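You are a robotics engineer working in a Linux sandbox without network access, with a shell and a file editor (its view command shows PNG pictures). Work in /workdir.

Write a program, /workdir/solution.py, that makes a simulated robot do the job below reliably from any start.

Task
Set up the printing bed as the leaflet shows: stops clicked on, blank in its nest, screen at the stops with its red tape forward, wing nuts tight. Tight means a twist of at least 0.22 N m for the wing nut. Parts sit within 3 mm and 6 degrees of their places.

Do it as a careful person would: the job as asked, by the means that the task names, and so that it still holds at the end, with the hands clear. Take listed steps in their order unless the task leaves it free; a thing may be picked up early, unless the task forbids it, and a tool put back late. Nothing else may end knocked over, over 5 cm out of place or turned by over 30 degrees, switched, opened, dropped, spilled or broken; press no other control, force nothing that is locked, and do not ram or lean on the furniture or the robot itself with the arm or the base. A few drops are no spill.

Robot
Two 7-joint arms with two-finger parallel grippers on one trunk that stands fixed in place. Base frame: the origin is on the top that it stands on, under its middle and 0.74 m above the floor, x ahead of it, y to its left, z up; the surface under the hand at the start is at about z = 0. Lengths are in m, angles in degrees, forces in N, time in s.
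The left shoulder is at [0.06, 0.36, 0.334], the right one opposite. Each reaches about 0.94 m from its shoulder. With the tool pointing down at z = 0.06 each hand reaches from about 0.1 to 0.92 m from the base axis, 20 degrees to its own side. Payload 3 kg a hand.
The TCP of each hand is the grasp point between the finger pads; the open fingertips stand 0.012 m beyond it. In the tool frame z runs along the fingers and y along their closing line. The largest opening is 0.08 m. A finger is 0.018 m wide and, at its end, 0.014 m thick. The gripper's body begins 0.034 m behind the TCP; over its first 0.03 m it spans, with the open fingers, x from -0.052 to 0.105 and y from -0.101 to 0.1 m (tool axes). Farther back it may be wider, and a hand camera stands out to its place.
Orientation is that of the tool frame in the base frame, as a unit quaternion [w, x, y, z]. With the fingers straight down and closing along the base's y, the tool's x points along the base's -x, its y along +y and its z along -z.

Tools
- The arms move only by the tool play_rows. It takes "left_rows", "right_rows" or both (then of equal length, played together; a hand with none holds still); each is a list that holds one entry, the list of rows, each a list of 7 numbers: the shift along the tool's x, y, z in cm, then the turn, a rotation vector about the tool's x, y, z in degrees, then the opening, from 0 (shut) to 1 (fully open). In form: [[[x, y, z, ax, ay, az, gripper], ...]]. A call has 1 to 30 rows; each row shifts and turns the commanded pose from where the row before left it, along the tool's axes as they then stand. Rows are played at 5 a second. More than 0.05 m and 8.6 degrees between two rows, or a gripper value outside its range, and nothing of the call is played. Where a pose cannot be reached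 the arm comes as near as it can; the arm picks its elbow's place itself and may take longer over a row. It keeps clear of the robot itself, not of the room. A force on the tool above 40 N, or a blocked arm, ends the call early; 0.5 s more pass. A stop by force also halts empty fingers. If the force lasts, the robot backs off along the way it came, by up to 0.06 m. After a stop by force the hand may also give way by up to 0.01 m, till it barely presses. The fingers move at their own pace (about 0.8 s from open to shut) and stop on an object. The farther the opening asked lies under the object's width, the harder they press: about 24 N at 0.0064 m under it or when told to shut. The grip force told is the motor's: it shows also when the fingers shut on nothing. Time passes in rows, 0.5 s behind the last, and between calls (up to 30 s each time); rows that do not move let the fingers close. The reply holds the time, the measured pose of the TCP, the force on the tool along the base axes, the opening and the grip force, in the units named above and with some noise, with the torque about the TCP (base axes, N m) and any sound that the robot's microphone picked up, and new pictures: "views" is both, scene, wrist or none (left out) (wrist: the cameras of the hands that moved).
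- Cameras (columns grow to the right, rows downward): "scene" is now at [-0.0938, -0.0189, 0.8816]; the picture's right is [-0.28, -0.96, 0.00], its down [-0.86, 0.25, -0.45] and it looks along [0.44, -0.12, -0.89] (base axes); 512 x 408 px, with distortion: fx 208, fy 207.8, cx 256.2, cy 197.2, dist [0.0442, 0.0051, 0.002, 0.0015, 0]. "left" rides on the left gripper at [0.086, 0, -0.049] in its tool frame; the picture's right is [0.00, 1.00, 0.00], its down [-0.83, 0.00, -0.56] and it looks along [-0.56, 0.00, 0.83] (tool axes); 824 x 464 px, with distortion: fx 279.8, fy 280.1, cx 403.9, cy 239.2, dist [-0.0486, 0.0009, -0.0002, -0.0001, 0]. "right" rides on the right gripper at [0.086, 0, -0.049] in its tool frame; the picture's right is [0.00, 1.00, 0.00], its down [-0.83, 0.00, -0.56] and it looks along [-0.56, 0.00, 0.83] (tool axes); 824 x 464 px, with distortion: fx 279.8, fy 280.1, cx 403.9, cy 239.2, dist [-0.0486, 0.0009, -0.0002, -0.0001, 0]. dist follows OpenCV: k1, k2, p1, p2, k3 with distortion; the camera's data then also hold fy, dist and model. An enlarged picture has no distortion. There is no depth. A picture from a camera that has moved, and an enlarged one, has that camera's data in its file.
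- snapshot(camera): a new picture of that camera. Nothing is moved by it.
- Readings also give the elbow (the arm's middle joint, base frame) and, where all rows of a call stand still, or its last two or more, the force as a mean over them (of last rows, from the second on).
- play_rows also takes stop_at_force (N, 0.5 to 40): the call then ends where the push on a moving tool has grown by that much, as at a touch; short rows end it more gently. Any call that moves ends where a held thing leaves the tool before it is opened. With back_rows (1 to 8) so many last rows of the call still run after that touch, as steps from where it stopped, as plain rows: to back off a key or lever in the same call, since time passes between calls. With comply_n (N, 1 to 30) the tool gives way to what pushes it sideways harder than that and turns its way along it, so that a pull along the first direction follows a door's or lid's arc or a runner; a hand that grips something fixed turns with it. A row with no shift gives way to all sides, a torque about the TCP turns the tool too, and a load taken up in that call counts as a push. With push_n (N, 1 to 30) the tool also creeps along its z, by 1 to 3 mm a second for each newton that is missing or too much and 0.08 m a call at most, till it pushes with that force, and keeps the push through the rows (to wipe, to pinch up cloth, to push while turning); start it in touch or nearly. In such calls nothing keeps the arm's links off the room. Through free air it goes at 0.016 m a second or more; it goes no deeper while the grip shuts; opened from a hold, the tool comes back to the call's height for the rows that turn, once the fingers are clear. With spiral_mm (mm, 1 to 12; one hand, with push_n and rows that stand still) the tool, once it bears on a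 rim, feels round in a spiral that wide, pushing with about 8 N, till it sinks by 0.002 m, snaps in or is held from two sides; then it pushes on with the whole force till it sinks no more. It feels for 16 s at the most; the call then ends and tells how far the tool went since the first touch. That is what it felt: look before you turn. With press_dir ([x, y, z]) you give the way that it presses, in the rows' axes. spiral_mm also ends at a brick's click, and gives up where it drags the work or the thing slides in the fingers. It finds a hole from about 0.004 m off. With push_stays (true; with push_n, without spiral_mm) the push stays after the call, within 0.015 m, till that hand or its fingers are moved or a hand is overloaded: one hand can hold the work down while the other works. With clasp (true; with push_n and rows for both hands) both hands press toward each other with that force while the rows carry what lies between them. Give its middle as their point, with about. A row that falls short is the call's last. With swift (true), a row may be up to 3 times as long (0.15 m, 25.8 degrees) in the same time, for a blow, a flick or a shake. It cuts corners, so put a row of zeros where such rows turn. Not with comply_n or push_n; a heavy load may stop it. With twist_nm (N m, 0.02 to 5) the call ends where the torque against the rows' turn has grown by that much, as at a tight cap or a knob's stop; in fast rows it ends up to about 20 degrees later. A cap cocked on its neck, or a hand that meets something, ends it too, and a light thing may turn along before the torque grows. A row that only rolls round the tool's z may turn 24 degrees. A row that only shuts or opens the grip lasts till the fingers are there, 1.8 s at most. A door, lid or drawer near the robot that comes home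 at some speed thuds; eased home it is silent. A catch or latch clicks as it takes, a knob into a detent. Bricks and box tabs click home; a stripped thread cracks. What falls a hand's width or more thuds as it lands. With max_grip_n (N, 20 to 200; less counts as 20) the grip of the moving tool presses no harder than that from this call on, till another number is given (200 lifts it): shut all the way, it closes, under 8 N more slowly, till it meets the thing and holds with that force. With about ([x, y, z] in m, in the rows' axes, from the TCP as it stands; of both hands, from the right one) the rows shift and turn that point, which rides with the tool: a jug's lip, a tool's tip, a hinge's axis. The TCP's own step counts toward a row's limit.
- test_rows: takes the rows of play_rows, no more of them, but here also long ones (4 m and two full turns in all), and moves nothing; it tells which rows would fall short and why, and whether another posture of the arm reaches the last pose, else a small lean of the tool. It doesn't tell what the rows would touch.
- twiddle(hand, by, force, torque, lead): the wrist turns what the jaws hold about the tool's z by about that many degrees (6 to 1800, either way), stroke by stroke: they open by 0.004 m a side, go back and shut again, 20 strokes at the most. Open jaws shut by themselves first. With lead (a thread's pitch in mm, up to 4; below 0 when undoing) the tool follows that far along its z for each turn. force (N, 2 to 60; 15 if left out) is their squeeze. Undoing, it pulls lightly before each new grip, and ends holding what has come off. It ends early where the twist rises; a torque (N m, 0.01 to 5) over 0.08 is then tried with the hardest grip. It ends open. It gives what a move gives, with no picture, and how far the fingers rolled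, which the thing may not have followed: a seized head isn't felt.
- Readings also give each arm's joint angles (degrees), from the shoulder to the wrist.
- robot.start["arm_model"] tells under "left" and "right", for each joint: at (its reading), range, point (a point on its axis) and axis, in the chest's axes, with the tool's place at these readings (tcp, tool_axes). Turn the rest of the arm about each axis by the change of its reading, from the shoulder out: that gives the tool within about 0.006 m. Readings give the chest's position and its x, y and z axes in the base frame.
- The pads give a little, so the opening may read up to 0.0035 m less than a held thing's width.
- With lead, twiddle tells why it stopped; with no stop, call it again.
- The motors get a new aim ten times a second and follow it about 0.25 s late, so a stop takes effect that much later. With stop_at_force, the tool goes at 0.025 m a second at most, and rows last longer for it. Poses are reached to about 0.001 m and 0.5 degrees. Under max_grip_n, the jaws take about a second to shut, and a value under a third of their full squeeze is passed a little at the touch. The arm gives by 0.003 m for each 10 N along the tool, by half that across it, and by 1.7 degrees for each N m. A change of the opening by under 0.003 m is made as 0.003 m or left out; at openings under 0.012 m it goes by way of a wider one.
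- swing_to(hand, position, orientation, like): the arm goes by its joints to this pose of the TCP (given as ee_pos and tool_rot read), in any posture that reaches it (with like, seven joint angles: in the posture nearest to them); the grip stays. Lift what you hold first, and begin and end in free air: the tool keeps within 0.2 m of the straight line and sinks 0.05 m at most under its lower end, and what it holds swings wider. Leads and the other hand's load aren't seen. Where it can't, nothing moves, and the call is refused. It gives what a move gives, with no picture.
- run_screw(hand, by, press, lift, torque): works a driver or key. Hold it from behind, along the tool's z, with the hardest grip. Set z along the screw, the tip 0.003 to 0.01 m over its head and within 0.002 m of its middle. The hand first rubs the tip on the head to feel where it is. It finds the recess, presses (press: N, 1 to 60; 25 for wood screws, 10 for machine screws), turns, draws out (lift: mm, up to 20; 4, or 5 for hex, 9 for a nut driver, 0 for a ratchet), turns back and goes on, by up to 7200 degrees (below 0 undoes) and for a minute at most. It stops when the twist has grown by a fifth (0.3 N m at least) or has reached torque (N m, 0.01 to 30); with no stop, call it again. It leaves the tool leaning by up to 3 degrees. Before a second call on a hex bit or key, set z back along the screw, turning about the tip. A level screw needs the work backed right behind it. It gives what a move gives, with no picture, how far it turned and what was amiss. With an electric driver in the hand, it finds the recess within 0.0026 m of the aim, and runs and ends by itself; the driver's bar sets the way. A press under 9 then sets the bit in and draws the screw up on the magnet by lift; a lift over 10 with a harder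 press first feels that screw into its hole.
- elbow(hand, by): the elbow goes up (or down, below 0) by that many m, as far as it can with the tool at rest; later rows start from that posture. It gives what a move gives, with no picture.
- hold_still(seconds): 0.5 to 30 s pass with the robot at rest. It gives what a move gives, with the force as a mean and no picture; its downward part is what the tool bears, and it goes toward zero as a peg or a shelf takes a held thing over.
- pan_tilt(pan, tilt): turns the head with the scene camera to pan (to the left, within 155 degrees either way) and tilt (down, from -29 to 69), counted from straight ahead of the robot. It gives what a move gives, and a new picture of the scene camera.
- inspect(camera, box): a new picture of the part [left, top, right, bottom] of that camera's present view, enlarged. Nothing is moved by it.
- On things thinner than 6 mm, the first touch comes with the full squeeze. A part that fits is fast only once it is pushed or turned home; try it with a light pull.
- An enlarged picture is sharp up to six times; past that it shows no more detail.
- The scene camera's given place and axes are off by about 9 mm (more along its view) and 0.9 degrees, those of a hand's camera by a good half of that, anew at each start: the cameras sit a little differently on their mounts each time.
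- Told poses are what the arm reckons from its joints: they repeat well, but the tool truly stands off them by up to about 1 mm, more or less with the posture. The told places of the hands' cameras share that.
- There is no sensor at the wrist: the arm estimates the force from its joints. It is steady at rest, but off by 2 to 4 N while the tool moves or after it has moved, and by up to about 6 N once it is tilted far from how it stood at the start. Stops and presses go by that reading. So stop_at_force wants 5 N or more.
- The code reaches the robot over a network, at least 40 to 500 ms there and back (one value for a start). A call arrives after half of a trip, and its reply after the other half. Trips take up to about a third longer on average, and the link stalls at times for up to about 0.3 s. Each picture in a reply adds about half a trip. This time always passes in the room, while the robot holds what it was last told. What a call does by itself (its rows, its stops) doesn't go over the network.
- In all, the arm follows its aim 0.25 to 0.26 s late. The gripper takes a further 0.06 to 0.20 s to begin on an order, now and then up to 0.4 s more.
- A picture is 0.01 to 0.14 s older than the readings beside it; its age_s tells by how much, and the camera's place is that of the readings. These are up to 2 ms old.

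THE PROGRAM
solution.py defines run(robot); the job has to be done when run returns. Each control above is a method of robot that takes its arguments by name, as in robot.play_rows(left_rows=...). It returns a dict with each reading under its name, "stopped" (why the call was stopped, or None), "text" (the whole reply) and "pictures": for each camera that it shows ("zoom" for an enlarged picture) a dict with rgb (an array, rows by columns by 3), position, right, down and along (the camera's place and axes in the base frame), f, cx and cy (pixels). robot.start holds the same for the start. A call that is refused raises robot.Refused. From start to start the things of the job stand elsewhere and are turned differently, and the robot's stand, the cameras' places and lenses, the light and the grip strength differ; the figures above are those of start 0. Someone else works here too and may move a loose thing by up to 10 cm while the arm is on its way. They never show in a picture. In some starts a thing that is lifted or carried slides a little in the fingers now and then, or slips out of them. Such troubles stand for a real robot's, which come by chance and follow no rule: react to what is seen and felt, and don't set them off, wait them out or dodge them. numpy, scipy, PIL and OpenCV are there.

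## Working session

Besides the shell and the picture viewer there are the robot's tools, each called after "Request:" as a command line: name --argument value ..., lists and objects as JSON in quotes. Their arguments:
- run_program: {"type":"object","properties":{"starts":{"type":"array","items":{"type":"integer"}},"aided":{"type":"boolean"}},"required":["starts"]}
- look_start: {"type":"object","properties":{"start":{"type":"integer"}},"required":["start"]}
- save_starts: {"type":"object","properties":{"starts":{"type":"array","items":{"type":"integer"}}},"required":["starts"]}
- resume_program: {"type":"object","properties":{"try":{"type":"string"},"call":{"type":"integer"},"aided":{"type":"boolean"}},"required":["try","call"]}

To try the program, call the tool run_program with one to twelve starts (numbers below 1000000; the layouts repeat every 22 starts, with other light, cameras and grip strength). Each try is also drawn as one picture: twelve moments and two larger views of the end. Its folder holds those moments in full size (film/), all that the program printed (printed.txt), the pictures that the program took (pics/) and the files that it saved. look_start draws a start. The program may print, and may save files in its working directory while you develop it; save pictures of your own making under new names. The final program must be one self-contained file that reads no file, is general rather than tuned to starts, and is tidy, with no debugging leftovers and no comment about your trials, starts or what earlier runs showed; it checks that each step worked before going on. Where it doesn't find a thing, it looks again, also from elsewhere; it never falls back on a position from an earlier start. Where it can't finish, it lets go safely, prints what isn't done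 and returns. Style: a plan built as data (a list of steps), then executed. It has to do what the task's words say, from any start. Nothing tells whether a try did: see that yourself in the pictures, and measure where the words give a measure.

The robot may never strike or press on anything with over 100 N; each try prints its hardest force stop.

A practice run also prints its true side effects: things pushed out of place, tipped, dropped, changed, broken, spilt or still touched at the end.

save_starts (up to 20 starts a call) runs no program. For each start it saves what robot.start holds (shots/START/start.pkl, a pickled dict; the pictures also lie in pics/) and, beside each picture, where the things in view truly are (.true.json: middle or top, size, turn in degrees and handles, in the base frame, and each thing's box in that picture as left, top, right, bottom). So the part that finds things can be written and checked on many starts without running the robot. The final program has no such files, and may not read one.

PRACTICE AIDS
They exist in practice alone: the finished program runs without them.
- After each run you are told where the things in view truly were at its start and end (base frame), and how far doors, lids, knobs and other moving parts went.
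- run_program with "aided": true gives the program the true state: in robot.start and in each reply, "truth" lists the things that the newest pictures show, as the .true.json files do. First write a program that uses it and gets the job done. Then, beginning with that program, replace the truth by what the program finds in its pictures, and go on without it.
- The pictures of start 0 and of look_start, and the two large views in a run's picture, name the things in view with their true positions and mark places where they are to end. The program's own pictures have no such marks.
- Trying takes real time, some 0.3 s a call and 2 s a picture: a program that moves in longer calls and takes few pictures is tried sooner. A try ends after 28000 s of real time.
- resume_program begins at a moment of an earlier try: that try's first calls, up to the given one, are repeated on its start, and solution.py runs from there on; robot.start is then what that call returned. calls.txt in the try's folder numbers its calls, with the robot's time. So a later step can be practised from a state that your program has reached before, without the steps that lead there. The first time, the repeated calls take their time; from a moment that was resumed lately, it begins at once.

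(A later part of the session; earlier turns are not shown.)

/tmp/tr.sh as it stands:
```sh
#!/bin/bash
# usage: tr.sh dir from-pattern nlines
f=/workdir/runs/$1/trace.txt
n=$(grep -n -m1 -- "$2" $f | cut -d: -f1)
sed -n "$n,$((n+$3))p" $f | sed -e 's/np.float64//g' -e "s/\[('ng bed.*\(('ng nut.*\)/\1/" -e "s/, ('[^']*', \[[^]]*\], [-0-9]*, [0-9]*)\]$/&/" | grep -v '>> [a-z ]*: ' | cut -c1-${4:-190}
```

```bash
cd /workdir; cat dev/trace.py; cat dev/debug.py
```

```text
# ---- dev only: tracing
import time as _time
_T = {'t': 0.0, 'truth': [], 'n': 0, 'r0': _time.time()}
def log(*a, **k):
    with open('trace.txt', 'a') as f: print(f"[{_T['t']:6.1f} #{_T['n']}]", *a, **k, file=f)
_print = print
def print(*a, **k):
    if 'file' in k: return _print(*a, **k)
    log('>>', *a)
    if not str(a[0]).startswith('done'): _print(*a)
def fr(p): return f"({p[0,3]*1000:.1f},{p[1,3]*1000:.1f},{p[2,3]*1000:.1f} y{yaw_of(p):.1f})"
def tls(p): return fr(p)[:-1] + f" p{np.degrees(np.arcsin(np.clip(-p[2,0],-1,1))):.0f})"
def th(t): return f"{t.kind.name}/{[l is t.lie for l in [*t.kind.lies, STOP_ON_HEAD, STOP_ON_SIDE]].index(True)}{fr(t.frame)} q{t.quality:.2f}" + (f" lean{angle_between(t.frame[:3,2], Z):.0f}" if t.frame[2,2] < 0.9999 else '')
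_NAMES = {'stop':'register stop','blank':'sign blank','screen':'printing screen','strap':'clamp strap','wing nut':'wing nut','bed':'printing bed'}
def tru(name=None):
    return [(t['name'][-6:], [round(c*1000) for c in t['centre']], round(t['yaw']), round(t.get('tilt',0))) for t in _T['truth'] if t['name'] == _NAMES.get(name) or name is None and t['name'] in _NAMES.values()]
class Spy:
    def __init__(s, r): s.r = r; s.start = r.start; s.Refused = r.Refused
    def __getattr__(s, k):
        f = getattr(s.r, k)
        def call(**kw):
            _T['n'] += 1
            try: rep = f(**kw)
            except s.r.Refused as e:
                log('REFUSED', k, str(e)[:250]); raise
            _T['t'] = rep.get('time_s', _T['t'])
            if rep.get('truth'): _T['truth'] = true_things(rep)
            if rep.get('stopped'): log('  stopped', k, rep['stopped'][:130])
            if 'since the first' in rep['text']: log('  ', [l for l in rep['text'].split('\n') if 'since the first' in l][0][:120])
            if k == 'test_rows' and 'short' in rep['text']: log('  test', rep['text'][:250])
            elif k != 'test_rows':
                for l in rep['text'].split('\n'):
                    if l.startswith('heard') or 'short' in l: log('  ', l[:200])
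            return rep
        return call
def after(cls, name, fn, before=None):
    orig = getattr(cls, name)
    def w(*a, **k):
        if before: before(*a, **k)
        r = orig(*a, **k); fn(r, *a, **k); return r
    setattr(cls, name, w)
def nop(*a, **k): pass
_fits = []
_fi = Fit.__init__
def _fit_init(s, views, shape, pose, *a, **k):
    _fi(s, views, shape, pose, *a, **k); s.views, s.shape, s.start = views, shape, pose; _fits.append(s); del _fits[:-60]
Fit.__init__ = _fit_init
def lastfit(shape, pose=None):
    c = [f for f in _fits if f.shape is shape and (pose is None or f.pose is pose)]
    return c[-1] if c else None
_lv = [None]
after(Arm, 'view', lambda r, a, p: _lv.__setitem__(0, r))
after(Arm, 'swing', lambda r, a, g, j: log(' swing', a.name, r, tls(g), np.degrees(a.joints).round().astype(int), 'off plan', np.degrees(np.abs(a.joints - j).max()).round()))
after(Bench, 'find_bed', lambda r, b: log('bed', fr(b.bed)))
after(Bench, 'learn_camera', lambda r, b, a: log('camera', a.name, a in b.skilled, ps(a.fix), fr(b.bed)))
_cal = calibrate
def calibrate(v, b, d):
    r = _cal(v, b, d); log(' calibrate', len(v), round(r[2], 2), ps(r[0])); return r
_rec = recognise
def recognise(view, kind, frames, others=()):
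    r = _rec(view, kind, frames, others); log('  recognise', th(r)); show(view, [(kind.shape, r.pose)], f'rec{r.quality*100:.0f}'); return r
def _surveyed(r, b):
    log('survey', *[th(t) for t in b.loose], sep='\n    ')
after(Bench, 'survey', _surveyed)
def _located(r, b, a, t, closely):
    log('  located', th(r), tru(t.kind.name))
    if closely: show(_lv[0], [(r.kind.shape, r.pose)], 'pick')
after(Hands, 'locate', _located)
def _take0(b, a, t, g, j): log('TAKE', a.name, th(t), g.use, 'tool', tls(t.frame @ g.tool))
after(Hands, 'take', nop, _take0)
_ways = Hands.ways
def _w(b, things, *a, **k):
    r = _ways(b, things, *a, **k)
    if k.get('but'): log(' ways', th(k['but']), len(things), {f"{x.name[0]}{u}": round(min([w.cost for w in r if w.arm is x and w.grasp.use == u] + [np.inf]), 1) for x in b.skilled for u in ('fit', 'right', 'shunt') if any(w.arm is x and w.grasp.use == u and np.isfinite(w.cost) for w in r)})
    return r
Hands.ways = _w
after(Arm, 'grip', lambda r, a, o: o == 0 and log('  shut', round(a.width * 1000, 1), tls(a.pose), 'F', a.force))
_ml = Hands.mind_load
def _mind(b, view=None):
    load = b.load; p0 = load.pose
    try: return _ml(b, view)
    finally:
        f = lastfit(load.kind.shape)
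        if b.load:
            log('  held', f"q{f.quality:.2f} w{load.arm.width*1000:.1f}", ps(load.pose @ inverse(p0)), f"tilt {load.tilt:.1f}")
            if view is not None or f.quality < 0.5 or apart(load.pose, p0)[0] > 2.5 * MM: show(f.views[0], [(load.kind.shape, f.views[0].tool @ load.pose), (b.built, b.bed)], 'held')
Hands.mind_load = _mind
def _bedfit(r, b, views, *a):
    f = max(_fits[-2:], key=lambda f: f.quality); log('  bed', f"q{f.quality:.2f} b{f.bared:.2f}", fr(f.pose), ps(inverse(f.start) @ f.pose))
    if r is None: show(views[-1], [(b.built, f.pose)], 'nobed')
after(Bench, 'refit_bed', _bedfit)
after(Fitter, 'make_room', lambda r, b: log('ROOM', fr(b.bed), tru('bed')))
after(Fitter, 'place', nop, lambda b, s: log('PLACE', s.name))
after(Hands, 'put_down', lambda r, b, s: log(' put', th(b.loose[-1]), tru(s.kind.name)), lambda b, s: log('PUT DOWN'))
after(Fitter, 'lower', lambda r, b, s, way: log('  lower', r, ps(inverse(way[-1]) @ b.load.arm.pose), 'F', b.load.arm.force, np.degrees(b.load.arm.joints).round().astype(int)))
after(Arm, 'ease', lambda r, a, g: r or log('  ease blocked', ps(inverse(g) @ a.pose), 'F', a.force))
_tw = []
after(Arm, 'play', lambda r, a, rows, **k: _tw.append((a.twist, round(a.width * 1000, 1))))
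after(Fitter, 'click', lambda r, b, s: log('  click', b.working.heard))
def _sn(r, b, a, s):
    f = lastfit(NUT, r); n = f.start; log('  nut', f"q{f.quality:.2f}", fr(inverse(b.bed) @ r), np.degrees(a.joints).round().astype(int), [t for t in tru('wing nut') if t[1][2] > 50])
    if f.quality < 0.45: show(f.views[0], [(NUT, r)], 'nut')
after(Fitter, 'sight_nut', _sn)
after(Fitter, 'turn_nut', lambda r, b, a, s, gently, idle: log('  turn', round(s), gently, r[0], round(r[1]), 'idle', round(idle, 2), 'F', a.force, _tw[-(9 if r[0] else 1):]), lambda *a: _tw.clear())
after(Fitter, 'retrieve', lambda r, b, s: log('RETRIEVED', b.seated is not None, *[th(t) for t in b.spares(s.kind)], tru(s.kind.name)))
_route = route
def route(arm, other, room, end, load):
    r = _route(arm, other, room, end, load)
    if len(r) > 2: log(' route via', *[np.degrees(j).round().astype(int) for j in r[1:-1]])
    return r
_cf = Fitter.confirm
def _confirm(b, s):
    try: return _cf(b, s)
    finally:
        f = lastfit(s.kind.shape)
        if f: log('  confirm', f"q{f.quality:.2f}", ps(inverse(f.start) @ f.pose), tru(s.kind.name)); show(f.views[0], [(s.kind.shape, f.pose)], 'placed')
Fitter.confirm = _confirm
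_ti = Trouble.__init__
def _trouble(s, *a):
    _ti(s, *a); log('TROUBLE', *a, tru())
    if _lv[0] is not None: show(_lv[0], [], 'trouble')
Trouble.__init__ = _trouble
_run = run
def run(robot):
    try: _run(Spy(robot))
    except Exception:
        import traceback; traceback.print_exc(file=__import__('sys').stdout)
    print('END real', round(_time.time() - _T['r0']))


# ---- dev only
import os as _os, pickle as _pickle
np.set_printoptions(precision=2, suppress=True, linewidth=200)
_count = [0]
_names = {id(v): k for k, v in list(globals().items()) if isinstance(v, Shape)}
def _overlay(v, items, gain=1.2):
    im = np.clip(v.rgb * gain, 0, 255).astype(np.uint8)[..., ::-1].copy()
    for k, (shape, pose) in enumerate(items):
        pts, _ = shape.outline(moved(inverse(pose), v.pose[:3, 3]), 5 / v.scale(pose[:3, 3]))
        u = v.project(moved(pose, pts)); u = u[(np.abs(u) < 4000).all(1)]
        for q in u: cv2.circle(im, tuple((q * 16).astype(int).tolist()), 9, [(0, 255, 255), (0, 255, 0), (255, 0, 255)][k % 3], -1, cv2.LINE_AA, 4)
    return im
def show(v, items, name):
    _count[0] += 1
    cv2.imwrite(f"o{_count[0]:03}_{name}.jpg", _overlay(v, items), [cv2.IMWRITE_JPEG_QUALITY, 88])
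def ps(pose):
    s = step_of(pose); return f"{s[:3]*1000} {np.degrees(s[3:])}"
def true_things(reply):
    t = reply["truth"]; return t if isinstance(t, list) else t["things"]
```

```bash
cd /workdir; /tmp/tr.sh 033_start2 "TAKE.*blank" 45 230 | grep -v "recognise.*q0.[0-3]"
```

```text
[ 212.6 #180] TAKE right blank/0(256.7,129.1,12.0 y64.6) q0.91 fit tool (256.7,129.1,25.0 y-115.4 p0)
[ 216.3 #182]  swing right True (256.7,129.1,165.0 y-115.4 p0) [  51   12   17  132   -6   38 -173] off plan 0.0
[ 218.1 #185]   recognise blank/0(256.2,127.9,12.1 y65.2) q0.93
[ 218.1 #185]   located blank/0(256.2,127.9,12.0 y65.2) q0.93 [(' blank', [257, 128, 15], -115, 0)]
[ 219.8 #187]   located blank/0(256.7,127.7,12.0 y65.2) q0.97 [(' blank', [257, 128, 15], -115, 0)]
[ 224.6 #190]   shut 53.6 (256.8,127.3,25.2 y-114.9 p-0) F [-0.4 -0.9  1.3]
[ 226.5 #191]   stopped play_rows stopped in row 6 (right hand): the held thing left the tool; the commanded pose is now the measured one
[ 226.5 #191]    heard: thud
[ 226.5 #191] TROUBLE the right hand has lost its hold ('ng nut', [183, -356, 8], -7, 90)]
[ 229.8 #196]   recognise blank/0(8.5,303.1,0.0 y-11.1) q0.50
[ 229.8 #196] RETRIEVED False blank/0(8.5,303.1,0.0 y-11.1) q0.50 [(' blank', [255, 131, 15], -115, 0)]
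[ 229.8 #196]  ways blank/0(8.5,303.1,0.0 y-11.1) q0.50 14 {}
[ 229.8 #196]  ways blank/0(8.5,303.1,0.0 y-11.1) q0.50 18 {}
[ 229.8 #196] TROUBLE no hand can take the blank where it lies ('ng nut', [183, -356, 8], -7, 90)]
[ 234.1 #197]  swing right True (470.4,-96.5,384.9 y120.9 p-4) [ 24  -6   9 116  -2  80 -87] off plan 0.0
[ 236.8 #198]  swing right True (380.0,-360.0,600.0 y-0.0 p-20) [ -3 -23   2 100   1 123  -1] off plan 0.0
[ 239.2 #199]  swing left True (350.0,-93.7,380.0 y-0.0 p-22) [ 53   5  -1 104  17  85  48] off plan 2.0
[ 243.1 #202]  swing left True (350.0,186.3,380.0 y-20.0 p-22) [  7 -26  19 134   9  93   1] off plan 1.0
[ 246.9 #207]  swing left True (380.0,360.0,600.0 y-0.0 p-20) [ -4 -23   3 100   1 123  -2] off plan 2.0
[ 248.8 #208]  swing right True (350.0,-393.7,380.0 y-0.0 p-22) [ -6 -33   0 141  -2  94  -5] off plan 1.0
[ 249.9 #211]   recognise blank/0(13.2,279.9,12.0 y-10.2) q0.41
[ 249.9 #211]  ways blank/0(13.2,279.9,12.0 y-10.2) q0.41 14 {}
[ 249.9 #211]  ways blank/0(13.2,279.9,12.0 y-10.2) q0.41 18 {}
[ 249.9 #211] TROUBLE no hand can take the blank where it lies ('ng nut', [183, -356, 8], -7, 90)]
[ 253.4 #212]  swing right True (350.0,-93.7,380.0 y20.0 p-22) [ 33 -15   5 126   8  91  16] off plan 0.0
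[ 257.2 #215]  swing right True (380.0,-360.0,600.0 y-0.0 p-20) [ -2 -23   1 100   1 123  -1] off plan 1.0
[ 258.9 #216]  swing left True (350.0,186.3,380.0 y-20.0 p-22) [  8 -26  18 134   9  93   2] off plan 2.0
[ 262.8 #221]  swing left True (380.0,360.0,600.0 y-0.0 p-20) [ -3 -23   2 100   1 123  -1] off plan 1.0
[ 264.8 #222]  swing right True (350.0,-393.7,380.0 y-0.0 p-22) [ -6 -33   0 141  -2  94  -5] off plan 1.0
[ 269.0 #226]  swing right True (350.0,-93.7,380.0 y20.0 p-22) [ 33 -15   5 126   8  91  17] off plan 0.0
[ 275.2 #235]  swing right True (300.0,106.3,300.0 y160.0 p-22) [ 64  -2   5 127 -26  57 -76] off plan 4.0
```

```bash
cd /workdir; head -12 runs/033_start9/printed.txt; /tmp/tr.sh 033_start9 "done: first wing nut" 60 230 | grep -v "recognise.*q0.[0-3]"
```

```text
second front stop: the stop lies otherwise than it seemed
second front stop: the stop lies otherwise than it seemed
second front stop: the stop is not where it was
blank: the right hand has lost its hold
first wing nut: the wing nut is not where it was
first wing nut: the wing nut sits badly in the fingers
first wing nut: the wing nut is not where it was
second wing nut: the fingers did not close on the wing nut as they should
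second wing nut: the wing nut is not where it was
second wing nut: no hand can take the wing nut where it lies
second wing nut: no hand can take the wing nut where it lies
second wing nut: no hand can take the wing nut where it lies
[ 931.0 #631]  ways wing nut/1(122.1,-250.1,0.0 y161.4) q0.50 59 {'rshunt': (25.5), 'lshunt': (21.6)}
[ 931.0 #631] TAKE left wing nut/1(122.1,-250.1,0.0 y161.4) q0.50 shunt tool (128.1,-244.9,16.0 y41.4 p-52)
[ 939.2 #633]  swing left True (150.6,-225.0,156.0 y41.4 p-52) [ 14  41  64 128  47  19  63] off plan 1.0
[ 941.0 #636]   recognise wing nut/1(122.4,-250.8,0.0 y163.2) q0.58
[ 941.0 #636]   located wing nut/1(122.4,-250.8,0.0 y163.2) q0.58 [('ng nut', [452, -219, 68], -168, 0), ('ng nut', [123, -252, 8], -106, 90)]
[ 944.8 #638]   located wing nut/1(122.6,-251.2,0.0 y164.9) q0.60 [('ng nut', [452, -219, 68], -168, 0), ('ng nut', [123, -252, 8], -106, 90)]
[ 953.0 #643]   shut 0.0 (128.5,-245.3,15.4 y44.8 p-52) F [-2.  -1.4  2.4]
[ 954.8 #644] TROUBLE the fingers did not close on the wing nut as they should ('ng nut', [94, -254, 7], 63, 90)]
[ 954.8 #644]  ways wing nut/1(122.6,-251.2,0.0 y164.9) q0.60 59 {'rshunt': (26.1), 'lshunt': (25.4)}
[ 954.8 #644] TAKE left wing nut/1(122.6,-251.2,0.0 y164.9) q0.60 shunt tool (128.2,-245.6,16.0 y44.9 p-52)
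[ 959.0 #646]  swing left True (149.6,-224.4,156.0 y44.9 p-52) [ 12  42  66 130  49  14  63] off plan 1.0
[ 960.6 #651]   recognise wing nut/2(93.7,-252.7,-0.0 y-27.7) q0.54
[ 960.6 #651] TROUBLE the wing nut is not where it was ('ng nut', [94, -254, 7], 63, 90)]
[ 960.6 #651]  ways wing nut/2(93.7,-252.7,-0.0 y-27.7) q0.54 59 {}
[ 960.6 #651]  ways wing nut/2(93.7,-252.7,-0.0 y-27.7) q0.54 216 {}
[ 960.6 #651] TROUBLE no hand can take the wing nut where it lies ('ng nut', [94, -254, 7], 63, 90)]
[ 975.0 #652]  swing left True (445.3,-33.9,296.3 y6.9 p-25) [  5   9  34 115  25  69  31] off plan 0.0
[ 977.4 #653]  swing left True (380.0,360.1,600.0 y-0.0 p-20) [ -3 -23   2 100   0 123  -1] off plan 0.0
[ 979.5 #654]  swing right True (350.0,-133.4,380.0 y20.0 p-22) [ 32 -20   2 130   6  91  14] off plan 1.0
[ 980.8 #658]   recognise wing nut/2(94.5,-252.0,-0.0 y-27.2) q0.50
[ 980.8 #658]  ways wing nut/2(94.5,-252.0,-0.0 y-27.2) q0.50 59 {}
[ 980.8 #658]  ways wing nut/2(94.5,-252.0,-0.0 y-27.2) q0.50 216 {}
[ 980.8 #658] TROUBLE no hand can take the wing nut where it lies ('ng nut', [94, -254, 7], 63, 90)]
[ 987.9 #659]  swing right True (350.0,-133.4,380.0 y20.0 p-22) [ 32 -20   2 130   6  91  13] off plan 1.0
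[ 989.3 #663]   recognise wing nut/2(94.5,-252.0,0.0 y-27.4) q0.51
[ 989.3 #663]  ways wing nut/2(94.5,-252.0,0.0 y-27.4) q0.51 59 {}
[ 989.3 #663]  ways wing nut/2(94.5,-252.0,0.0 y-27.4) q0.51 216 {}
[ 989.3 #663] TROUBLE no hand can take the wing nut where it lies ('ng nut', [94, -254, 7], 63, 90)]
[ 996.5 #664]  swing right True (350.0,-133.4,380.0 y20.0 p-22) [ 32 -20   2 130   6  91  13] off plan 1.0
[ 997.9 #668]   recognise wing nut/2(94.5,-252.0,0.0 y-27.3) q0.51
[ 997.9 #668]  ways wing nut/2(94.5,-252.0,0.0 y-27.3) q0.51 59 {}
[ 997.9 #668]  ways wing nut/2(94.5,-252.0,0.0 y-27.3) q0.51 216 {}
[ 997.9 #668] TROUBLE no hand can take the wing nut where it lies ('ng nut', [94, -254, 7], 63, 90)]
[1004.6 #669]  swing right True (350.0,-133.4,380.0 y20.0 p-22) [ 32 -20   2 130   6  91  13] off plan 1.0
[1005.9 #673]   recognise wing nut/2(94.5,-252.0,0.0 y-27.5) q0.51
[1005.9 #673]  ways wing nut/2(94.5,-252.0,0.0 y-27.5) q0.51 59 {}
[1005.9 #673]  ways wing nut/2(94.5,-252.0,0.0 y-27.5) q0.51 216 {}
[1005.9 #673] TROUBLE no hand can take the wing nut where it lies ('ng nut', [94, -254, 7], 63, 90)]
[1012.5 #674]  swing right True (350.0,-133.4,380.0 y20.0 p-22) [ 32 -20   2 130   6  91  13] off plan 1.0
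[1013.9 #678]   recognise wing nut/2(94.5,-251.9,0.0 y-27.3) q0.51
[1013.9 #678]  ways wing nut/2(94.5,-251.9,0.0 y-27.3) q0.51 59 {}
[1013.9 #678]  ways wing nut/2(94.5,-251.9,0.0 y-27.3) q0.51 216 {}
[1013.9 #678] TROUBLE no hand can take the wing nut where it lies ('ng nut', [94, -254, 7], 63, 90)]
[1022.5 #679]  swing right True (350.0,-133.4,380.0 y20.0 p-22) [ 32 -20   2 130   6  91  13] off plan 1.0
```

```bash
cd /workdir; /tmp/tr.sh 033_start9 "survey" 12 200; grep -n "wing nut" runs/033_start9/trace.txt | sed -e 's/np.float64//g' | grep -v "recognise" | sed -n 1,40p | cut -c1-220; ls -d runs/*_start9 runs/*_start31
```

```text
    survey
    blank/0(255.8,143.2,12.0 y92.9) q0.84
    strap/0(417.0,272.5,0.0 y14.2) q0.81
    strap/0(493.3,54.6,0.0 y113.1) q0.90
    stop/0(423.1,168.9,0.0 y-0.0) q0.80
    stop/0(407.2,72.5,0.0 y-0.0) q0.81
    stop/0(313.8,85.6,0.0 y-0.0) q0.89
    wing nut/1(182.2,-266.2,0.0 y27.5) q0.51
    wing nut/1(122.1,-250.1,0.0 y161.4) q0.50
    screen/0(385.7,-451.8,0.0 y-77.3) q0.65
[ 105.6 #58] ROOM (401.8,-136.8,0.0 y173.4) [('ng bed', [401, -149, 37], 173, 0)]
[ 105.6 #58]  ways stop/0(423.1,168.9,0.0 y-0.0) q0.80 84 {'rfit': (0.2), 'rshunt': (6.7), 'lfit': (1.2), 'lshunt': (7.7)}
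[ 105.6 #58]  ways stop/0(407.2,72.5,0.0 y-0.0) q0.81 84 {'rfit': (0.3), 'rshunt': (6.7), 'lfit': (0.5), 'lshunt': (7.0)}
47:    wing nut/1(182.2,-266.2,0.0 y27.5) q0.51
48:    wing nut/1(122.1,-250.1,0.0 y161.4) q0.50
228:[ 551.2 #384]  ways wing nut/1(182.2,-266.2,0.0 y27.5) q0.51 59 {'rright': (25.3), 'lright': (12.0), 'lshunt': (13.0)}
229:[ 551.2 #384]  ways wing nut/1(122.1,-250.1,0.0 y161.4) q0.50 59 {'rshunt': (25.5), 'lshunt': (21.5)}
230:[ 551.2 #384] TAKE left wing nut/1(182.2,-266.2,0.0 y27.5) q0.51 right tool (184.7,-264.9,16.5 y27.5 p-38)
233:[ 560.0 #389]   located wing nut/2(182.9,-266.9,0.0 y30.0) q0.56 [('ng nut', [184, -267, 8], 120, 90), ('ng nut', [123, -252, 8], -106, 90)]
234:[ 563.6 #391]   located wing nut/2(182.9,-267.1,-0.0 y28.2) q0.55 [('ng nut', [184, -267, 8], 120, 90), ('ng nut', [123, -252, 8], -106, 90)]
240:[ 599.5 #413]  put wing nut/0(451.8,65.7,0.0 y-134.7) q0.00 [('ng nut', [452, 66, 11], -30, 0), ('ng nut', [123, -252, 8], -106, 90)]
241:[ 599.5 #413]  ways wing nut/1(122.1,-250.1,0.0 y161.4) q0.50 59 {'rshunt': (29.5), 'lshunt': (25.5)}
242:[ 599.5 #413]  ways wing nut/0(451.8,65.7,0.0 y-134.7) q0.00 16 {'rfit': (1.4), 'rshunt': (11.0), 'lfit': (0.8), 'lshunt': (11.1)}
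243:[ 599.5 #413] TAKE left wing nut/0(451.8,65.7,0.0 y-134.7) q0.00 fit tool (451.8,65.7,15.5 y-44.7 p0)
248:[ 606.2 #419] TROUBLE the wing nut is not where it was [('ng bed', [401, -149, 37], 173, 0), (' blank', [402, -136, 24], 173, 0), ('screen', [401, -137, 38], 173, 0), (' strap', [333, -208, 53], 174, 0), (' strap', [
249:[ 606.2 #419] >> first wing nut: the wing nut is not where it was
250:[ 606.2 #419]  ways wing nut/1(122.1,-250.1,0.0 y161.4) q0.50 59 {'rshunt': (29.5), 'lshunt': (25.5)}
251:[ 606.2 #419]  ways wing nut/0(451.6,66.4,0.0 y60.3) q0.56 16 {'rfit': (1.5), 'rshunt': (11.1), 'lfit': (0.7), 'lshunt': (11.1)}
252:[ 606.2 #419] TAKE left wing nut/0(451.6,66.4,0.0 y60.3) q0.56 fit tool (451.6,66.4,15.5 y-29.7 p0)
255:[ 623.4 #423]   located wing nut/0(451.1,66.6,0.0 y60.2) q0.67 [('ng nut', [452, 66, 11], -30, 0), ('ng nut', [123, -252, 8], -106, 90)]
256:[ 627.7 #425]   located wing nut/0(451.0,66.7,0.0 y60.8) q0.67 [('ng nut', [452, 66, 11], -30, 0), ('ng nut', [123, -252, 8], -106, 90)]
259:[ 634.8 #430] PLACE first wing nut
261:[ 640.0 #434] TROUBLE the wing nut sits badly in the fingers [('ng bed', [401, -149, 37], 173, 0), (' blank', [402, -136, 24], 173, 0), ('screen', [401, -137, 38], 173, 0), (' strap', [333, -208, 53], 174, 0), (' str
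263:[ 640.0 #434] >> first wing nut: the wing nut sits badly in the fingers
267:[ 664.7 #450]  put wing nut/0(450.5,62.4,0.0 y-32.9) q0.00 [('ng nut', [449, 61, 11], -142, 0), ('ng nut', [123, -252, 8], -106, 90)]
268:[ 664.7 #450]  ways wing nut/1(122.1,-250.1,0.0 y161.4) q0.50 59 {'rshunt': (33.5), 'lshunt': (29.5)}
269:[ 664.7 #450]  ways wing nut/0(450.5,62.4,0.0 y-32.9) q0.00 16 {'rfit': (1.4), 'rshunt': (15.0), 'lfit': (0.7), 'lshunt': (15.0)}
270:[ 664.7 #450] TAKE left wing nut/0(450.5,62.4,0.0 y-32.9) q0.00 fit tool (450.5,62.4,15.5 y-122.9 p0)
274:[ 669.9 #454]   located wing nut/0(448.6,61.4,0.0 y-32.5) q0.41 [('ng nut', [449, 61, 11], -142, 0), ('ng nut', [123, -252, 8], -106, 90)]
278:[ 694.9 #459] TROUBLE the wing nut is not where it was [('ng bed', [401, -149, 37], 173, 0), (' blank', [402, -136, 24], 173, 0), ('screen', [401, -137, 38], 173, 0), (' strap', [333, -208, 53], 174, 0), (' strap', [
279:[ 694.9 #459] >> first wing nut: the wing nut is not where it was
280:[ 694.9 #459]  ways wing nut/1(122.1,-250.1,0.0 y161.4) q0.50 59 {'rshunt': (33.5), 'lshunt': (29.5)}
281:[ 694.9 #459]  ways wing nut/0(448.8,61.2,0.0 y127.9) q0.52 16 {'rfit': (1.4), 'rshunt': (15.0), 'lfit': (0.7), 'lshunt': (15.0)}
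282:[ 694.9 #459] TAKE left wing nut/0(448.8,61.2,0.0 y127.9) q0.52 fit tool (448.8,61.2,15.5 y-142.1 p0)
285:[ 702.6 #463]   located wing nut/0(448.9,61.4,0.0 y127.9) q0.64 [('ng nut', [449, 61, 11], -142, 0), ('ng nut', [123, -252, 8], -106, 90)]
286:[ 706.6 #465]   located wing nut/0(449.0,61.7,0.0 y127.6) q0.65 [('ng nut', [449, 61, 11], -142, 0), ('ng nut', [123, -252, 8], -106, 90)]
289:[ 713.8 #470] PLACE first wing nut
337:[ 931.0 #631] >> done: first wing nut
338:[ 931.0 #631]  ways wing nut/1(122.1,-250.1,0.0 y161.4) q0.50 59 {'rshunt': (25.5), 'lshunt': (21.6)}
339:[ 931.0 #631] TAKE left wing nut/1(122.1,-250.1,0.0 y161.4) q0.50 shunt tool (128.1,-244.9,16.0 y41.4 p-52)
342:[ 941.0 #636]   located wing nut/1(122.4,-250.8,0.0 y163.2) q0.58 [('ng nut', [452, -219, 68], -168, 0), ('ng nut', [123, -252, 8], -106, 90)]
343:[ 944.8 #638]   located wing nut/1(122.6,-251.2,0.0 y164.9) q0.60 [('ng nut', [452, -219, 68], -168, 0), ('ng nut', [123, -252, 8], -106, 90)]
345:[ 954.8 #644] TROUBLE the fingers did not close on the wing nut as they should [('ng bed', [399, -147, 37], 174, 0), (' blank', [400, -134, 24], 174, 0), ('screen', [400, -135, 38], 173, 0), (' strap', [332, -206, 53
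runs/011_start9
runs/025_start9
runs/027_start9
runs/033_start9ls: cannot access 'runs/*_start31': No such file or directory
```

```bash
cd /workdir; for r in 025 027; do echo == $r; cat runs/${r}_start9/printed.txt | head; grep -n -A8 "TAKE.*wing nut/1(12" runs/${r}_start9/trace.txt | sed -e 's/np.float64//g' | cut -c1-200| head -30; done; ls runs/033_start9 | sed -n 1,200p | tr '\n' ' '
```

```text
== 025
first front stop: the stop is not where it was
screen: the screen has slipped out of the fingers
first wing nut: the left arm finds no way there
first wing nut: the left hand would fall short
first wing nut: the left arm finds no way there
first wing nut: the wing nut has slipped out of the fingers
first wing nut: the left hand would fall short
first wing nut: the left hand would fall short
first wing nut: something lies on the chosen place
first wing nut: something lies on the chosen place
224:[ 521.5 #349] TAKE left wing nut/1(121.3,-250.3,0.0 y161.3) q0.55 shunt tool (122.7,-252.2,16.9 y-108.7 p29)
225-[ 527.5 #350]  swing left True (128.1,-236.2,156.9 y-108.7 p29) [ 42  24  39 133   3   2 -35] off plan 3.0
226-[ 527.5 #351]   test left hand would fall short: row 1, 2 (row 1: the arm would meet the robot's body; short by 0.03 m and 0.0 degrees; no clear posture reaches the last pose from here; it does wi
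227-[ 527.5 #351] TROUBLE the left hand would fall short [('ng bed', [399, -148, 37], 173, 0), (' blank', [401, -137, 24], -7, 0), ('screen', [401, -135, 38], 173, 0), (' strap', [331, -205, 53], 174,
228-[ 527.5 #351] >> first wing nut: the left hand would fall short
229-[ 527.5 #351]  ways wing nut/1(181.6,-266.6,0.0 y28.0) q0.48 {'lshunt': (15.0)}
230-[ 527.5 #351]  ways wing nut/1(121.3,-250.3,0.0 y161.3) q0.55 {'rshunt': (24.4), 'lshunt': (18.3)}
231-[ 527.5 #351] TAKE left wing nut/1(181.6,-266.6,0.0 y28.0) q0.48 shunt tool (183.9,-265.5,13.5 y-152.0 p0)
232-[ 527.5 #352] REFUSED swing_to it found no way there; nothing moved
--
260:[ 579.6 #376] TAKE left wing nut/1(121.3,-250.3,0.0 y161.3) q0.55 shunt tool (122.7,-252.2,16.9 y-108.7 p29)
261-[ 587.9 #377]  swing left True (128.1,-236.2,156.9 y-108.7 p29) [ 44  24  38 134   7   2 -39] off plan 2.0
262-[ 587.9 #378]   test left hand would fall short: row 1, 2 (row 1: the arm would meet the robot's body; short by 0.03 m and 0.0 degrees; no clear posture reaches the last pose from here; it does wi
263-[ 587.9 #378] TROUBLE the left hand would fall short [('ng bed', [399, -148, 37], 173, 0), (' blank', [401, -137, 24], -7, 0), ('screen', [401, -135, 38], 173, 0), (' strap', [331, -205, 53], 174,
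264-[ 587.9 #378] >> first wing nut: the left hand would fall short
265-[ 587.9 #378]  ways wing nut/1(121.3,-250.3,0.0 y161.3) q0.55 {'rshunt': (24.2), 'lshunt': (18.7)}
266:[ 587.9 #378] TAKE left wing nut/1(121.3,-250.3,0.0 y161.3) q0.55 shunt tool (120.3,-251.2,16.9 y-138.7 p29)
267-[ 591.0 #379]  swing left True (132.9,-240.1,156.9 y-138.7 p29) [ 28  32  52 126   5  20 -70] off plan 1.0
268-[ 591.0 #380]   test left hand would fall short: row 1, 2 (row 1: the arm would meet the robot's body; short by 0.032 m and 0.0 degrees; no clear posture reaches the last pose from here; it does w
269-[ 591.0 #380] TROUBLE the left hand would fall short [('ng bed', [399, -148, 37], 173, 0), (' blank', [401, -137, 24], -7, 0), ('screen', [401, -135, 38], 173, 0), (' strap', [331, -205, 53], 174,
270-[ 591.0 #380] >> first wing nut: the left hand would fall short
271-[ 591.0 #380]  ways wing nut/1(121.3,-250.3,0.0 y161.3) q0.55 {'rshunt': (24.2), 'lshunt': (19.7)}
272:[ 591.0 #380] TAKE left wing nut/1(121.3,-250.3,0.0 y161.3) q0.55 shunt tool (124.2,-247.7,16.5 y41.3 p-52)
273-[ 596.6 #381]  swing left True (146.8,-227.9,156.5 y41.3 p-52) [ 15  40  63 128  47  19  63] off plan 2.0
274-[ 598.6 #384]   recognise wing nut/1(122.6,-251.1,0.0 y162.8) q0.49
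275-[ 598.6 #384]   recognise wing nut/1(122.6,-251.1,0.0 y162.8) q0.49
276-[ 598.6 #384]   located wing nut/1(122.6,-251.1,0.0 y162.8) q0.49 [('ng nut', [311, 24, 7], 142, 90), ('ng nut', [123, -252, 8], -106, 90)]
277-[ 604.1 #386]   located wing nut/1(122.2,-251.0,0.0 y164.8) q0.57 [('ng nut', [311, 24, 7], 142, 90), ('ng nut', [123, -252, 8], -106, 90)]
278-[ 609.9 #389]   shut 11.6 (125.0,-248.8,18.2 y44.8 p-52) F [-1.  -2.3  6.1]
279-[ 612.0 #391]   held q0.11 w11.6 [0. 0. 0.] [ 0.  0. -0.] tilt 0.1
== 027
side stop: the stop is not where it was
first wing nut: the wing nut lies otherwise than it seemed
first wing nut: the right hand has lost its hold
first wing nut: the wing nut sits badly in the fingers
first wing nut: the wing nut lies otherwise than it seemed
second wing nut: the wing nut lies otherwise than it seemed
END real 2448
342:[ 956.0 #631] TAKE left wing nut/1(121.5,-250.2,0.0 y161.5) q0.51 shunt tool (127.4,-245.0,16.5 y41.5 p-52)
343-[ 964.2 #633]  swing left True (150.0,-225.0,156.5 y41.5 p-52) [ 14  41  64 128  47  19  63] off plan 1.0
344-[ 966.0 #636]   recognise wing nut/1(122.6,-250.9,0.0 y163.2) q0.57
345-[ 966.0 #636]   located wing nut/1(122.6,-250.9,0.0 y163.2) q0.58 [('ng nut', [443, -218, 68], 13, 0), ('ng nut', [123, -252, 8], -106, 90)]
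346-[ 969.9 #638]   located wing nut/1(122.3,-251.1,0.0 y164.3) q0.60 [('ng nut', [443, -218, 68], 13, 0), ('ng nut', [123, -252, 8], -106, 90)]
347-[ 975.3 #641]   shut 13.5 (128.5,-245.7,16.2 y44.9 p-52) F [-0.1 -2.9  2.2]
348-[ 977.4 #643]   held q0.20 w13.5 [ 0.  0. -0.] [-0. -0.  0.] tilt 0.2
349-[ 977.4 #643] PUT DOWN
350-[ 983.8 #644]  swing left True (272.7,-125.2,104.3 y2.5 p-41) [ 23  32  34 120  27  53  34] off plan 0.0
calls.txt film film.png o001_rec84.jpg o002_rec81.jpg o003_rec90.jpg o004_rec80.jpg o005_rec81.jpg o006_rec89.jpg o007_rec51.jpg o008_rec50.jpg o009_rec65.jpg o010_rec82.jpg o011_pick.jpg o012_held.jpg o013_rec84.jpg o014_pick.jpg o015_held.jpg o016_rec86.jpg o017_rec0.jpg o018_rec53.jpg o019_trouble.jpg o020_rec31.jpg o021_rec54.jpg o022_trouble.jpg o023_rec27.jpg o024_rec27.jpg o025_rec86.jpg o026_trouble.jpg o027_rec88.jpg o028_pick.jpg o029_held.jpg o030_rec79.jpg o031_pick.jpg o032_trouble.jpg o033_rec66.jpg o034_rec84.jpg o035_pick.jpg o036_held.jpg o037_placed.jpg o038_rec75.jpg o039_pick.jpg o040_held.jpg o041_placed.jpg o042_rec76.jpg o043_pick.jpg o044_held.jpg o045_placed.jpg o046_rec72.jpg o047_pick.jpg o048_held.jpg o049_placed.jpg o050_rec56.jpg o051_pick.jpg o052_rec39.jpg o053_rec25.jpg o054_rec56.jpg o055_trouble.jpg o056_rec66.jpg o057_pick.jpg o058_trouble.jpg o059_held.jpg o060_held.jpg o061_rec40.jpg o062_rec21.jpg o063_rec37.jpg o064_rec20.jpg o065_rec52.jpg o066_trouble.jpg o067_rec63.jpg o068_pick.jpg o069_held.jpg o070_rec58.jpg o071_pick.jpg o072_trouble.jpg o073_rec7.jpg o074_rec14.jpg o075_rec54.jpg o076_trouble.jpg o077_trouble.jpg o078_rec11.jpg o079_rec50.jpg o080_trouble.jpg o081_rec11.jpg o082_rec51.jpg o083_trouble.jpg o084_rec12.jpg o085_rec51.jpg o086_trouble.jpg o087_rec17.jpg o088_rec51.jpg o089_trouble.jpg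 o090_rec12.jpg o091_rec51.jpg o092_trouble.jpg o093_rec17.jpg o094_rec50.jpg o095_trouble.jpg o096_rec18.jpg o097_rec51.jpg o098_trouble.jpg o099_rec17.jpg o100_rec51.jpg o101_trouble.jpg o102_rec17.jpg o103_rec51.jpg o104_trouble.jpg o105_rec18.jpg o106_rec50.jpg o107_trouble.jpg o108_rec17.jpg o109_rec51.jpg o110_trouble.jpg o111_rec20.jpg o112_rec51.jpg o113_trouble.jpg o114_rec16.jpg o115_rec51.jpg o116_trouble.jpg o117_rec17.jpg o118_rec52.jpg o119_trouble.jpg o120_rec12.jpg o121_rec52.jpg o122_trouble.jpg o123_rec11.jpg o124_rec51.jpg o125_trouble.jpg o126_rec17.jpg o127_rec52.jpg o128_trouble.jpg o129_rec12.jpg o130_rec51.jpg o131_trouble.jpg o132_rec18.jpg o133_rec51.jpg o134_trouble.jpg o135_rec18.jpg o136_rec52.jpg o137_trouble.jpg o138_rec11.jpg o139_rec51.jpg o140_trouble.jpg o141_rec12.jpg o142_rec51.jpg o143_trouble.jpg o144_rec17.jpg o145_rec51.jpg o146_trouble.jpg o147_rec18.jpg o148_rec52.jpg o149_trouble.jpg o150_rec12.jpg o151_rec51.jpg o152_trouble.jpg o153_rec18.jpg o154_rec51.jpg o155_trouble.jpg o156_rec12.jpg o157_rec51.jpg o158_trouble.jpg o159_rec12.jpg o160_rec51.jpg o161_trouble.jpg o162_rec17.jpg o163_rec51.jpg o164_trouble.jpg o165_rec12.jpg o166_rec51.jpg o167_trouble.jpg o168_rec17.jpg o169_rec50.jpg o170_trouble.jpg o171_rec18.jpg o172_rec51.jpg o173_trouble.jpg o174_rec12.jpg o175_rec51.jpg o176_trouble.jpg o177_rec12.jpg o178_rec52.jpg o179_trouble.jpg o180_rec17.jpg o181_rec51.jpg o182_trouble.jpg o183_rec16.jpg o184_rec50.jpg o185_trouble.jpg o186_rec11.jpg o187_rec51.jpg o188_trouble.jpg o189_rec16.jpg o190_rec51.jpg o191_trouble.jpg o192_rec12.jpg o193_rec52.jpg o194_trouble.jpg o195_rec11.jpg o196_rec50.jpg o197_trouble.jpg 
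```

```bash
cd /workdir; cat dev/t_job.py; cat dev/load.py; sed -n 1,60p dev/t_land.py
```

```text
__name__='x'
exec(open('/workdir/dev/t_land.py').read())
Ss=surveys()
for n in [n for n in map(int,sys.argv[1:]) if n in Ss]:
    T=truth(n); rb=Fake(n); b=Fitter(rb); b.skilled=b.arms
    arms,things,land,T=world(n,Ss[n])
    b.land=land; b.bed=[t for t in things if t.kind is BEDS][0].frame; b.loose=[t for t in things if t.kind is not BEDS]
    print('\n',n,end=': ')
    for step in PLAN:
        for k in range(4):
            t0=time.time(); b.detours=k
            b.headroom=b.HIGH
            try: H=b.handicaps(step)
            except Trouble:
                print('LOW',end=' ')
                try: H=b.handicaps(step)
                except GiveUp as e: print('GIVEUP',end=' '); break
            ways=[w for t in b.spares(step.kind) for w in b.ways([(t,g) for g in t.grasps()],H,but=t)]
            w=min(ways,key=lambda w:w.cost); print(step.name[:1]+step.name.split()[-1][:4] if k==0 else '',w.arm.name[0],w.grasp.use[0],round(w.cost,1),end=' ')
            b.loose.remove(w.thing)
            if w.grasp.use=='fit': break
            w.arm.pose=w.thing.frame@w.grasp.tool; b.load=load=Load(w.arm,w.thing,w.grasp); arm=w.arm
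            t0=time.time()
            choices=[(s,y) for s in b.free_spots(arm,np.hypot(*load.kind.patch[:2])*MM) for y in ROUND]
            tools,ths=zip(*(b.landing(*c) for c in choices))
            cost,j=b.rate(arm,[approach(t) for t in tools],load.grasp.gape); best=np.argsort(cost)[:24]
            ways=b.ways([(ths[k],g) for k in best for g in ths[k].grasps() if g.use!='shunt'],H)
            onward=[min([20]+[x.cost for x in ways if x.thing is ths[k]]) for k in best]
            i=np.argmin(cost[best]+onward); print('put',round(cost[best[i]],1),end='')
            b.loose.append(ths[best[i]])
        print('|',end=' ')
        b.built=b.built.joined(step.kind.shape,step.seat)
import glob,pickle,json,time,sys
for _f in sorted(glob.glob('/workdir/src/[0-8]*.py')): exec(compile(open(_f).read(),_f,'exec'))
np.set_printoptions(precision=3,suppress=True,linewidth=200)
class Fake:
    Refused=KeyError
    def __init__(s,n): s.start=pickle.load(open(f'/workdir/shots/{n}/start.pkl','rb'))
def truth(n):
    th={}
    for c in ['scene','left','right']:
        for t in json.load(open(f'/workdir/shots/{n}/pics/000_{c}.true.json'))['things']: th[(t['name'],tuple(t['centre']))]=t
    return list(th.values())
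def surveys():
    out={}
    for f in sorted(glob.glob('/workdir/runs/01[01]_start*/survey.pkl')):
        out[int(f.split('start')[1].split('/')[0])]=pickle.load(open(f,'rb'))
    return dict(sorted(out.items()))
def things_of(S):
    th={}
    for s in S:
        T=s[3] if isinstance(s[3],list) else s[3]['things']
        for t in T: th[(t['name'],tuple(t['centre']))]=t
    return list(th.values())
from PIL import Image
def loadpic(f):
    d=json.load(open(f+'.json')); d['rgb']=np.array(Image.open(f+'.png').convert('RGB')); return d
def overlay(v,items,gain=1.3,crop=None,scale=1,dots=4):
    im=np.clip(v.rgb*gain,0,255).astype(np.uint8)[...,::-1].copy()
    if scale!=1: im=cv2.resize(im,None,fx=scale,fy=scale,interpolation=cv2.INTER_CUBIC)
    cols=[(0,255,255),(0,255,0),(255,0,255),(255,255,0),(0,0,255)]
    allu=[]
    for k,(shape,pose) in enumerate(items):
        pts,_=shape.outline(moved(inverse(pose),v.pose[:3,3]),dots/v.scale(pose[:3,3])/scale)
        u=(v.project(moved(pose,pts))+0.5)*scale-0.5; u=u[(np.abs(u)<4000).all(1)]; allu.append(u)
        for q in u: cv2.circle(im,tuple((q*16).astype(int).tolist()),9,cols[k%5],-1,cv2.LINE_AA,4)
    if crop:
        c=np.vstack(allu).mean(0).astype(int); im=cv2.copyMakeBorder(im,crop,crop,crop,crop,cv2.BORDER_CONSTANT)
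        c=np.clip(c,0,np.array(im.shape[1::-1])-2*crop); im=im[c[1]:c[1]+2*crop,c[0]:c[0]+2*crop]
    return im
def sheet(ims,cols,out='/tmp/m.png'):
    h=max(i.shape[0] for i in ims);w=max(i.shape[1] for i in ims)
    W=np.zeros((h*((len(ims)+cols-1)//cols),w*cols,3),np.uint8)
    for k,i in enumerate(ims): W[k//cols*h:k//cols*h+i.shape[0],k%cols*w:k%cols*w+i.shape[1]]=i
    cv2.imwrite(out,W)
exec(open('/workdir/dev/load.py').read())
KN={'printing bed':BEDS,'register stop':STOPS,'sign blank':BLANKS,'printing screen':SCREENS,'clamp strap':STRAPS,'wing nut':NUTS}
def true_thing(t):
    k=KN[t['name']]; x,y=t['centre'][:2]
    if k is BEDS: return Thing(k,k.lies[0],flat(x,y,t['yaw'])@shift(y=-0.012))
    if k is NUTS: return Thing(k,k.lies[1],flat(x,y,t['yaw']-90))
    return Thing(k,k.lies[0],flat(x,y,t['yaw'],0.012*(k is BLANKS)))
def world(n,S):
    T=things_of(S); rb=Fake(n); arms={k:Arm(rb,k) for k in ('left','right')}
    things=[true_thing(t) for t in T if t['name'] in KN]
    views=[arms[a].view(p) for a,p,_,_ in S]
    return arms,things,Land(views,[(t.kind.shape,t.pose) for t in things]),T
if __name__=='__main__':
  for n,S in surveys().items():
    arms,things,land,T=world(n,S)
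    lf=[t for t in T if t['name']=='printing leaflet'][0]; p=flat(*lf['centre'][:2],lf['yaw'])
    pts=moved(p,[[x,-0.0965+0.14*k,0.265*k] for x in (-.21,0,.21) for k in (0,.25,.5,.75,1)])
    print(n,lf['yaw'],(land.gaps(pts[None])[0]*1000).round())
```

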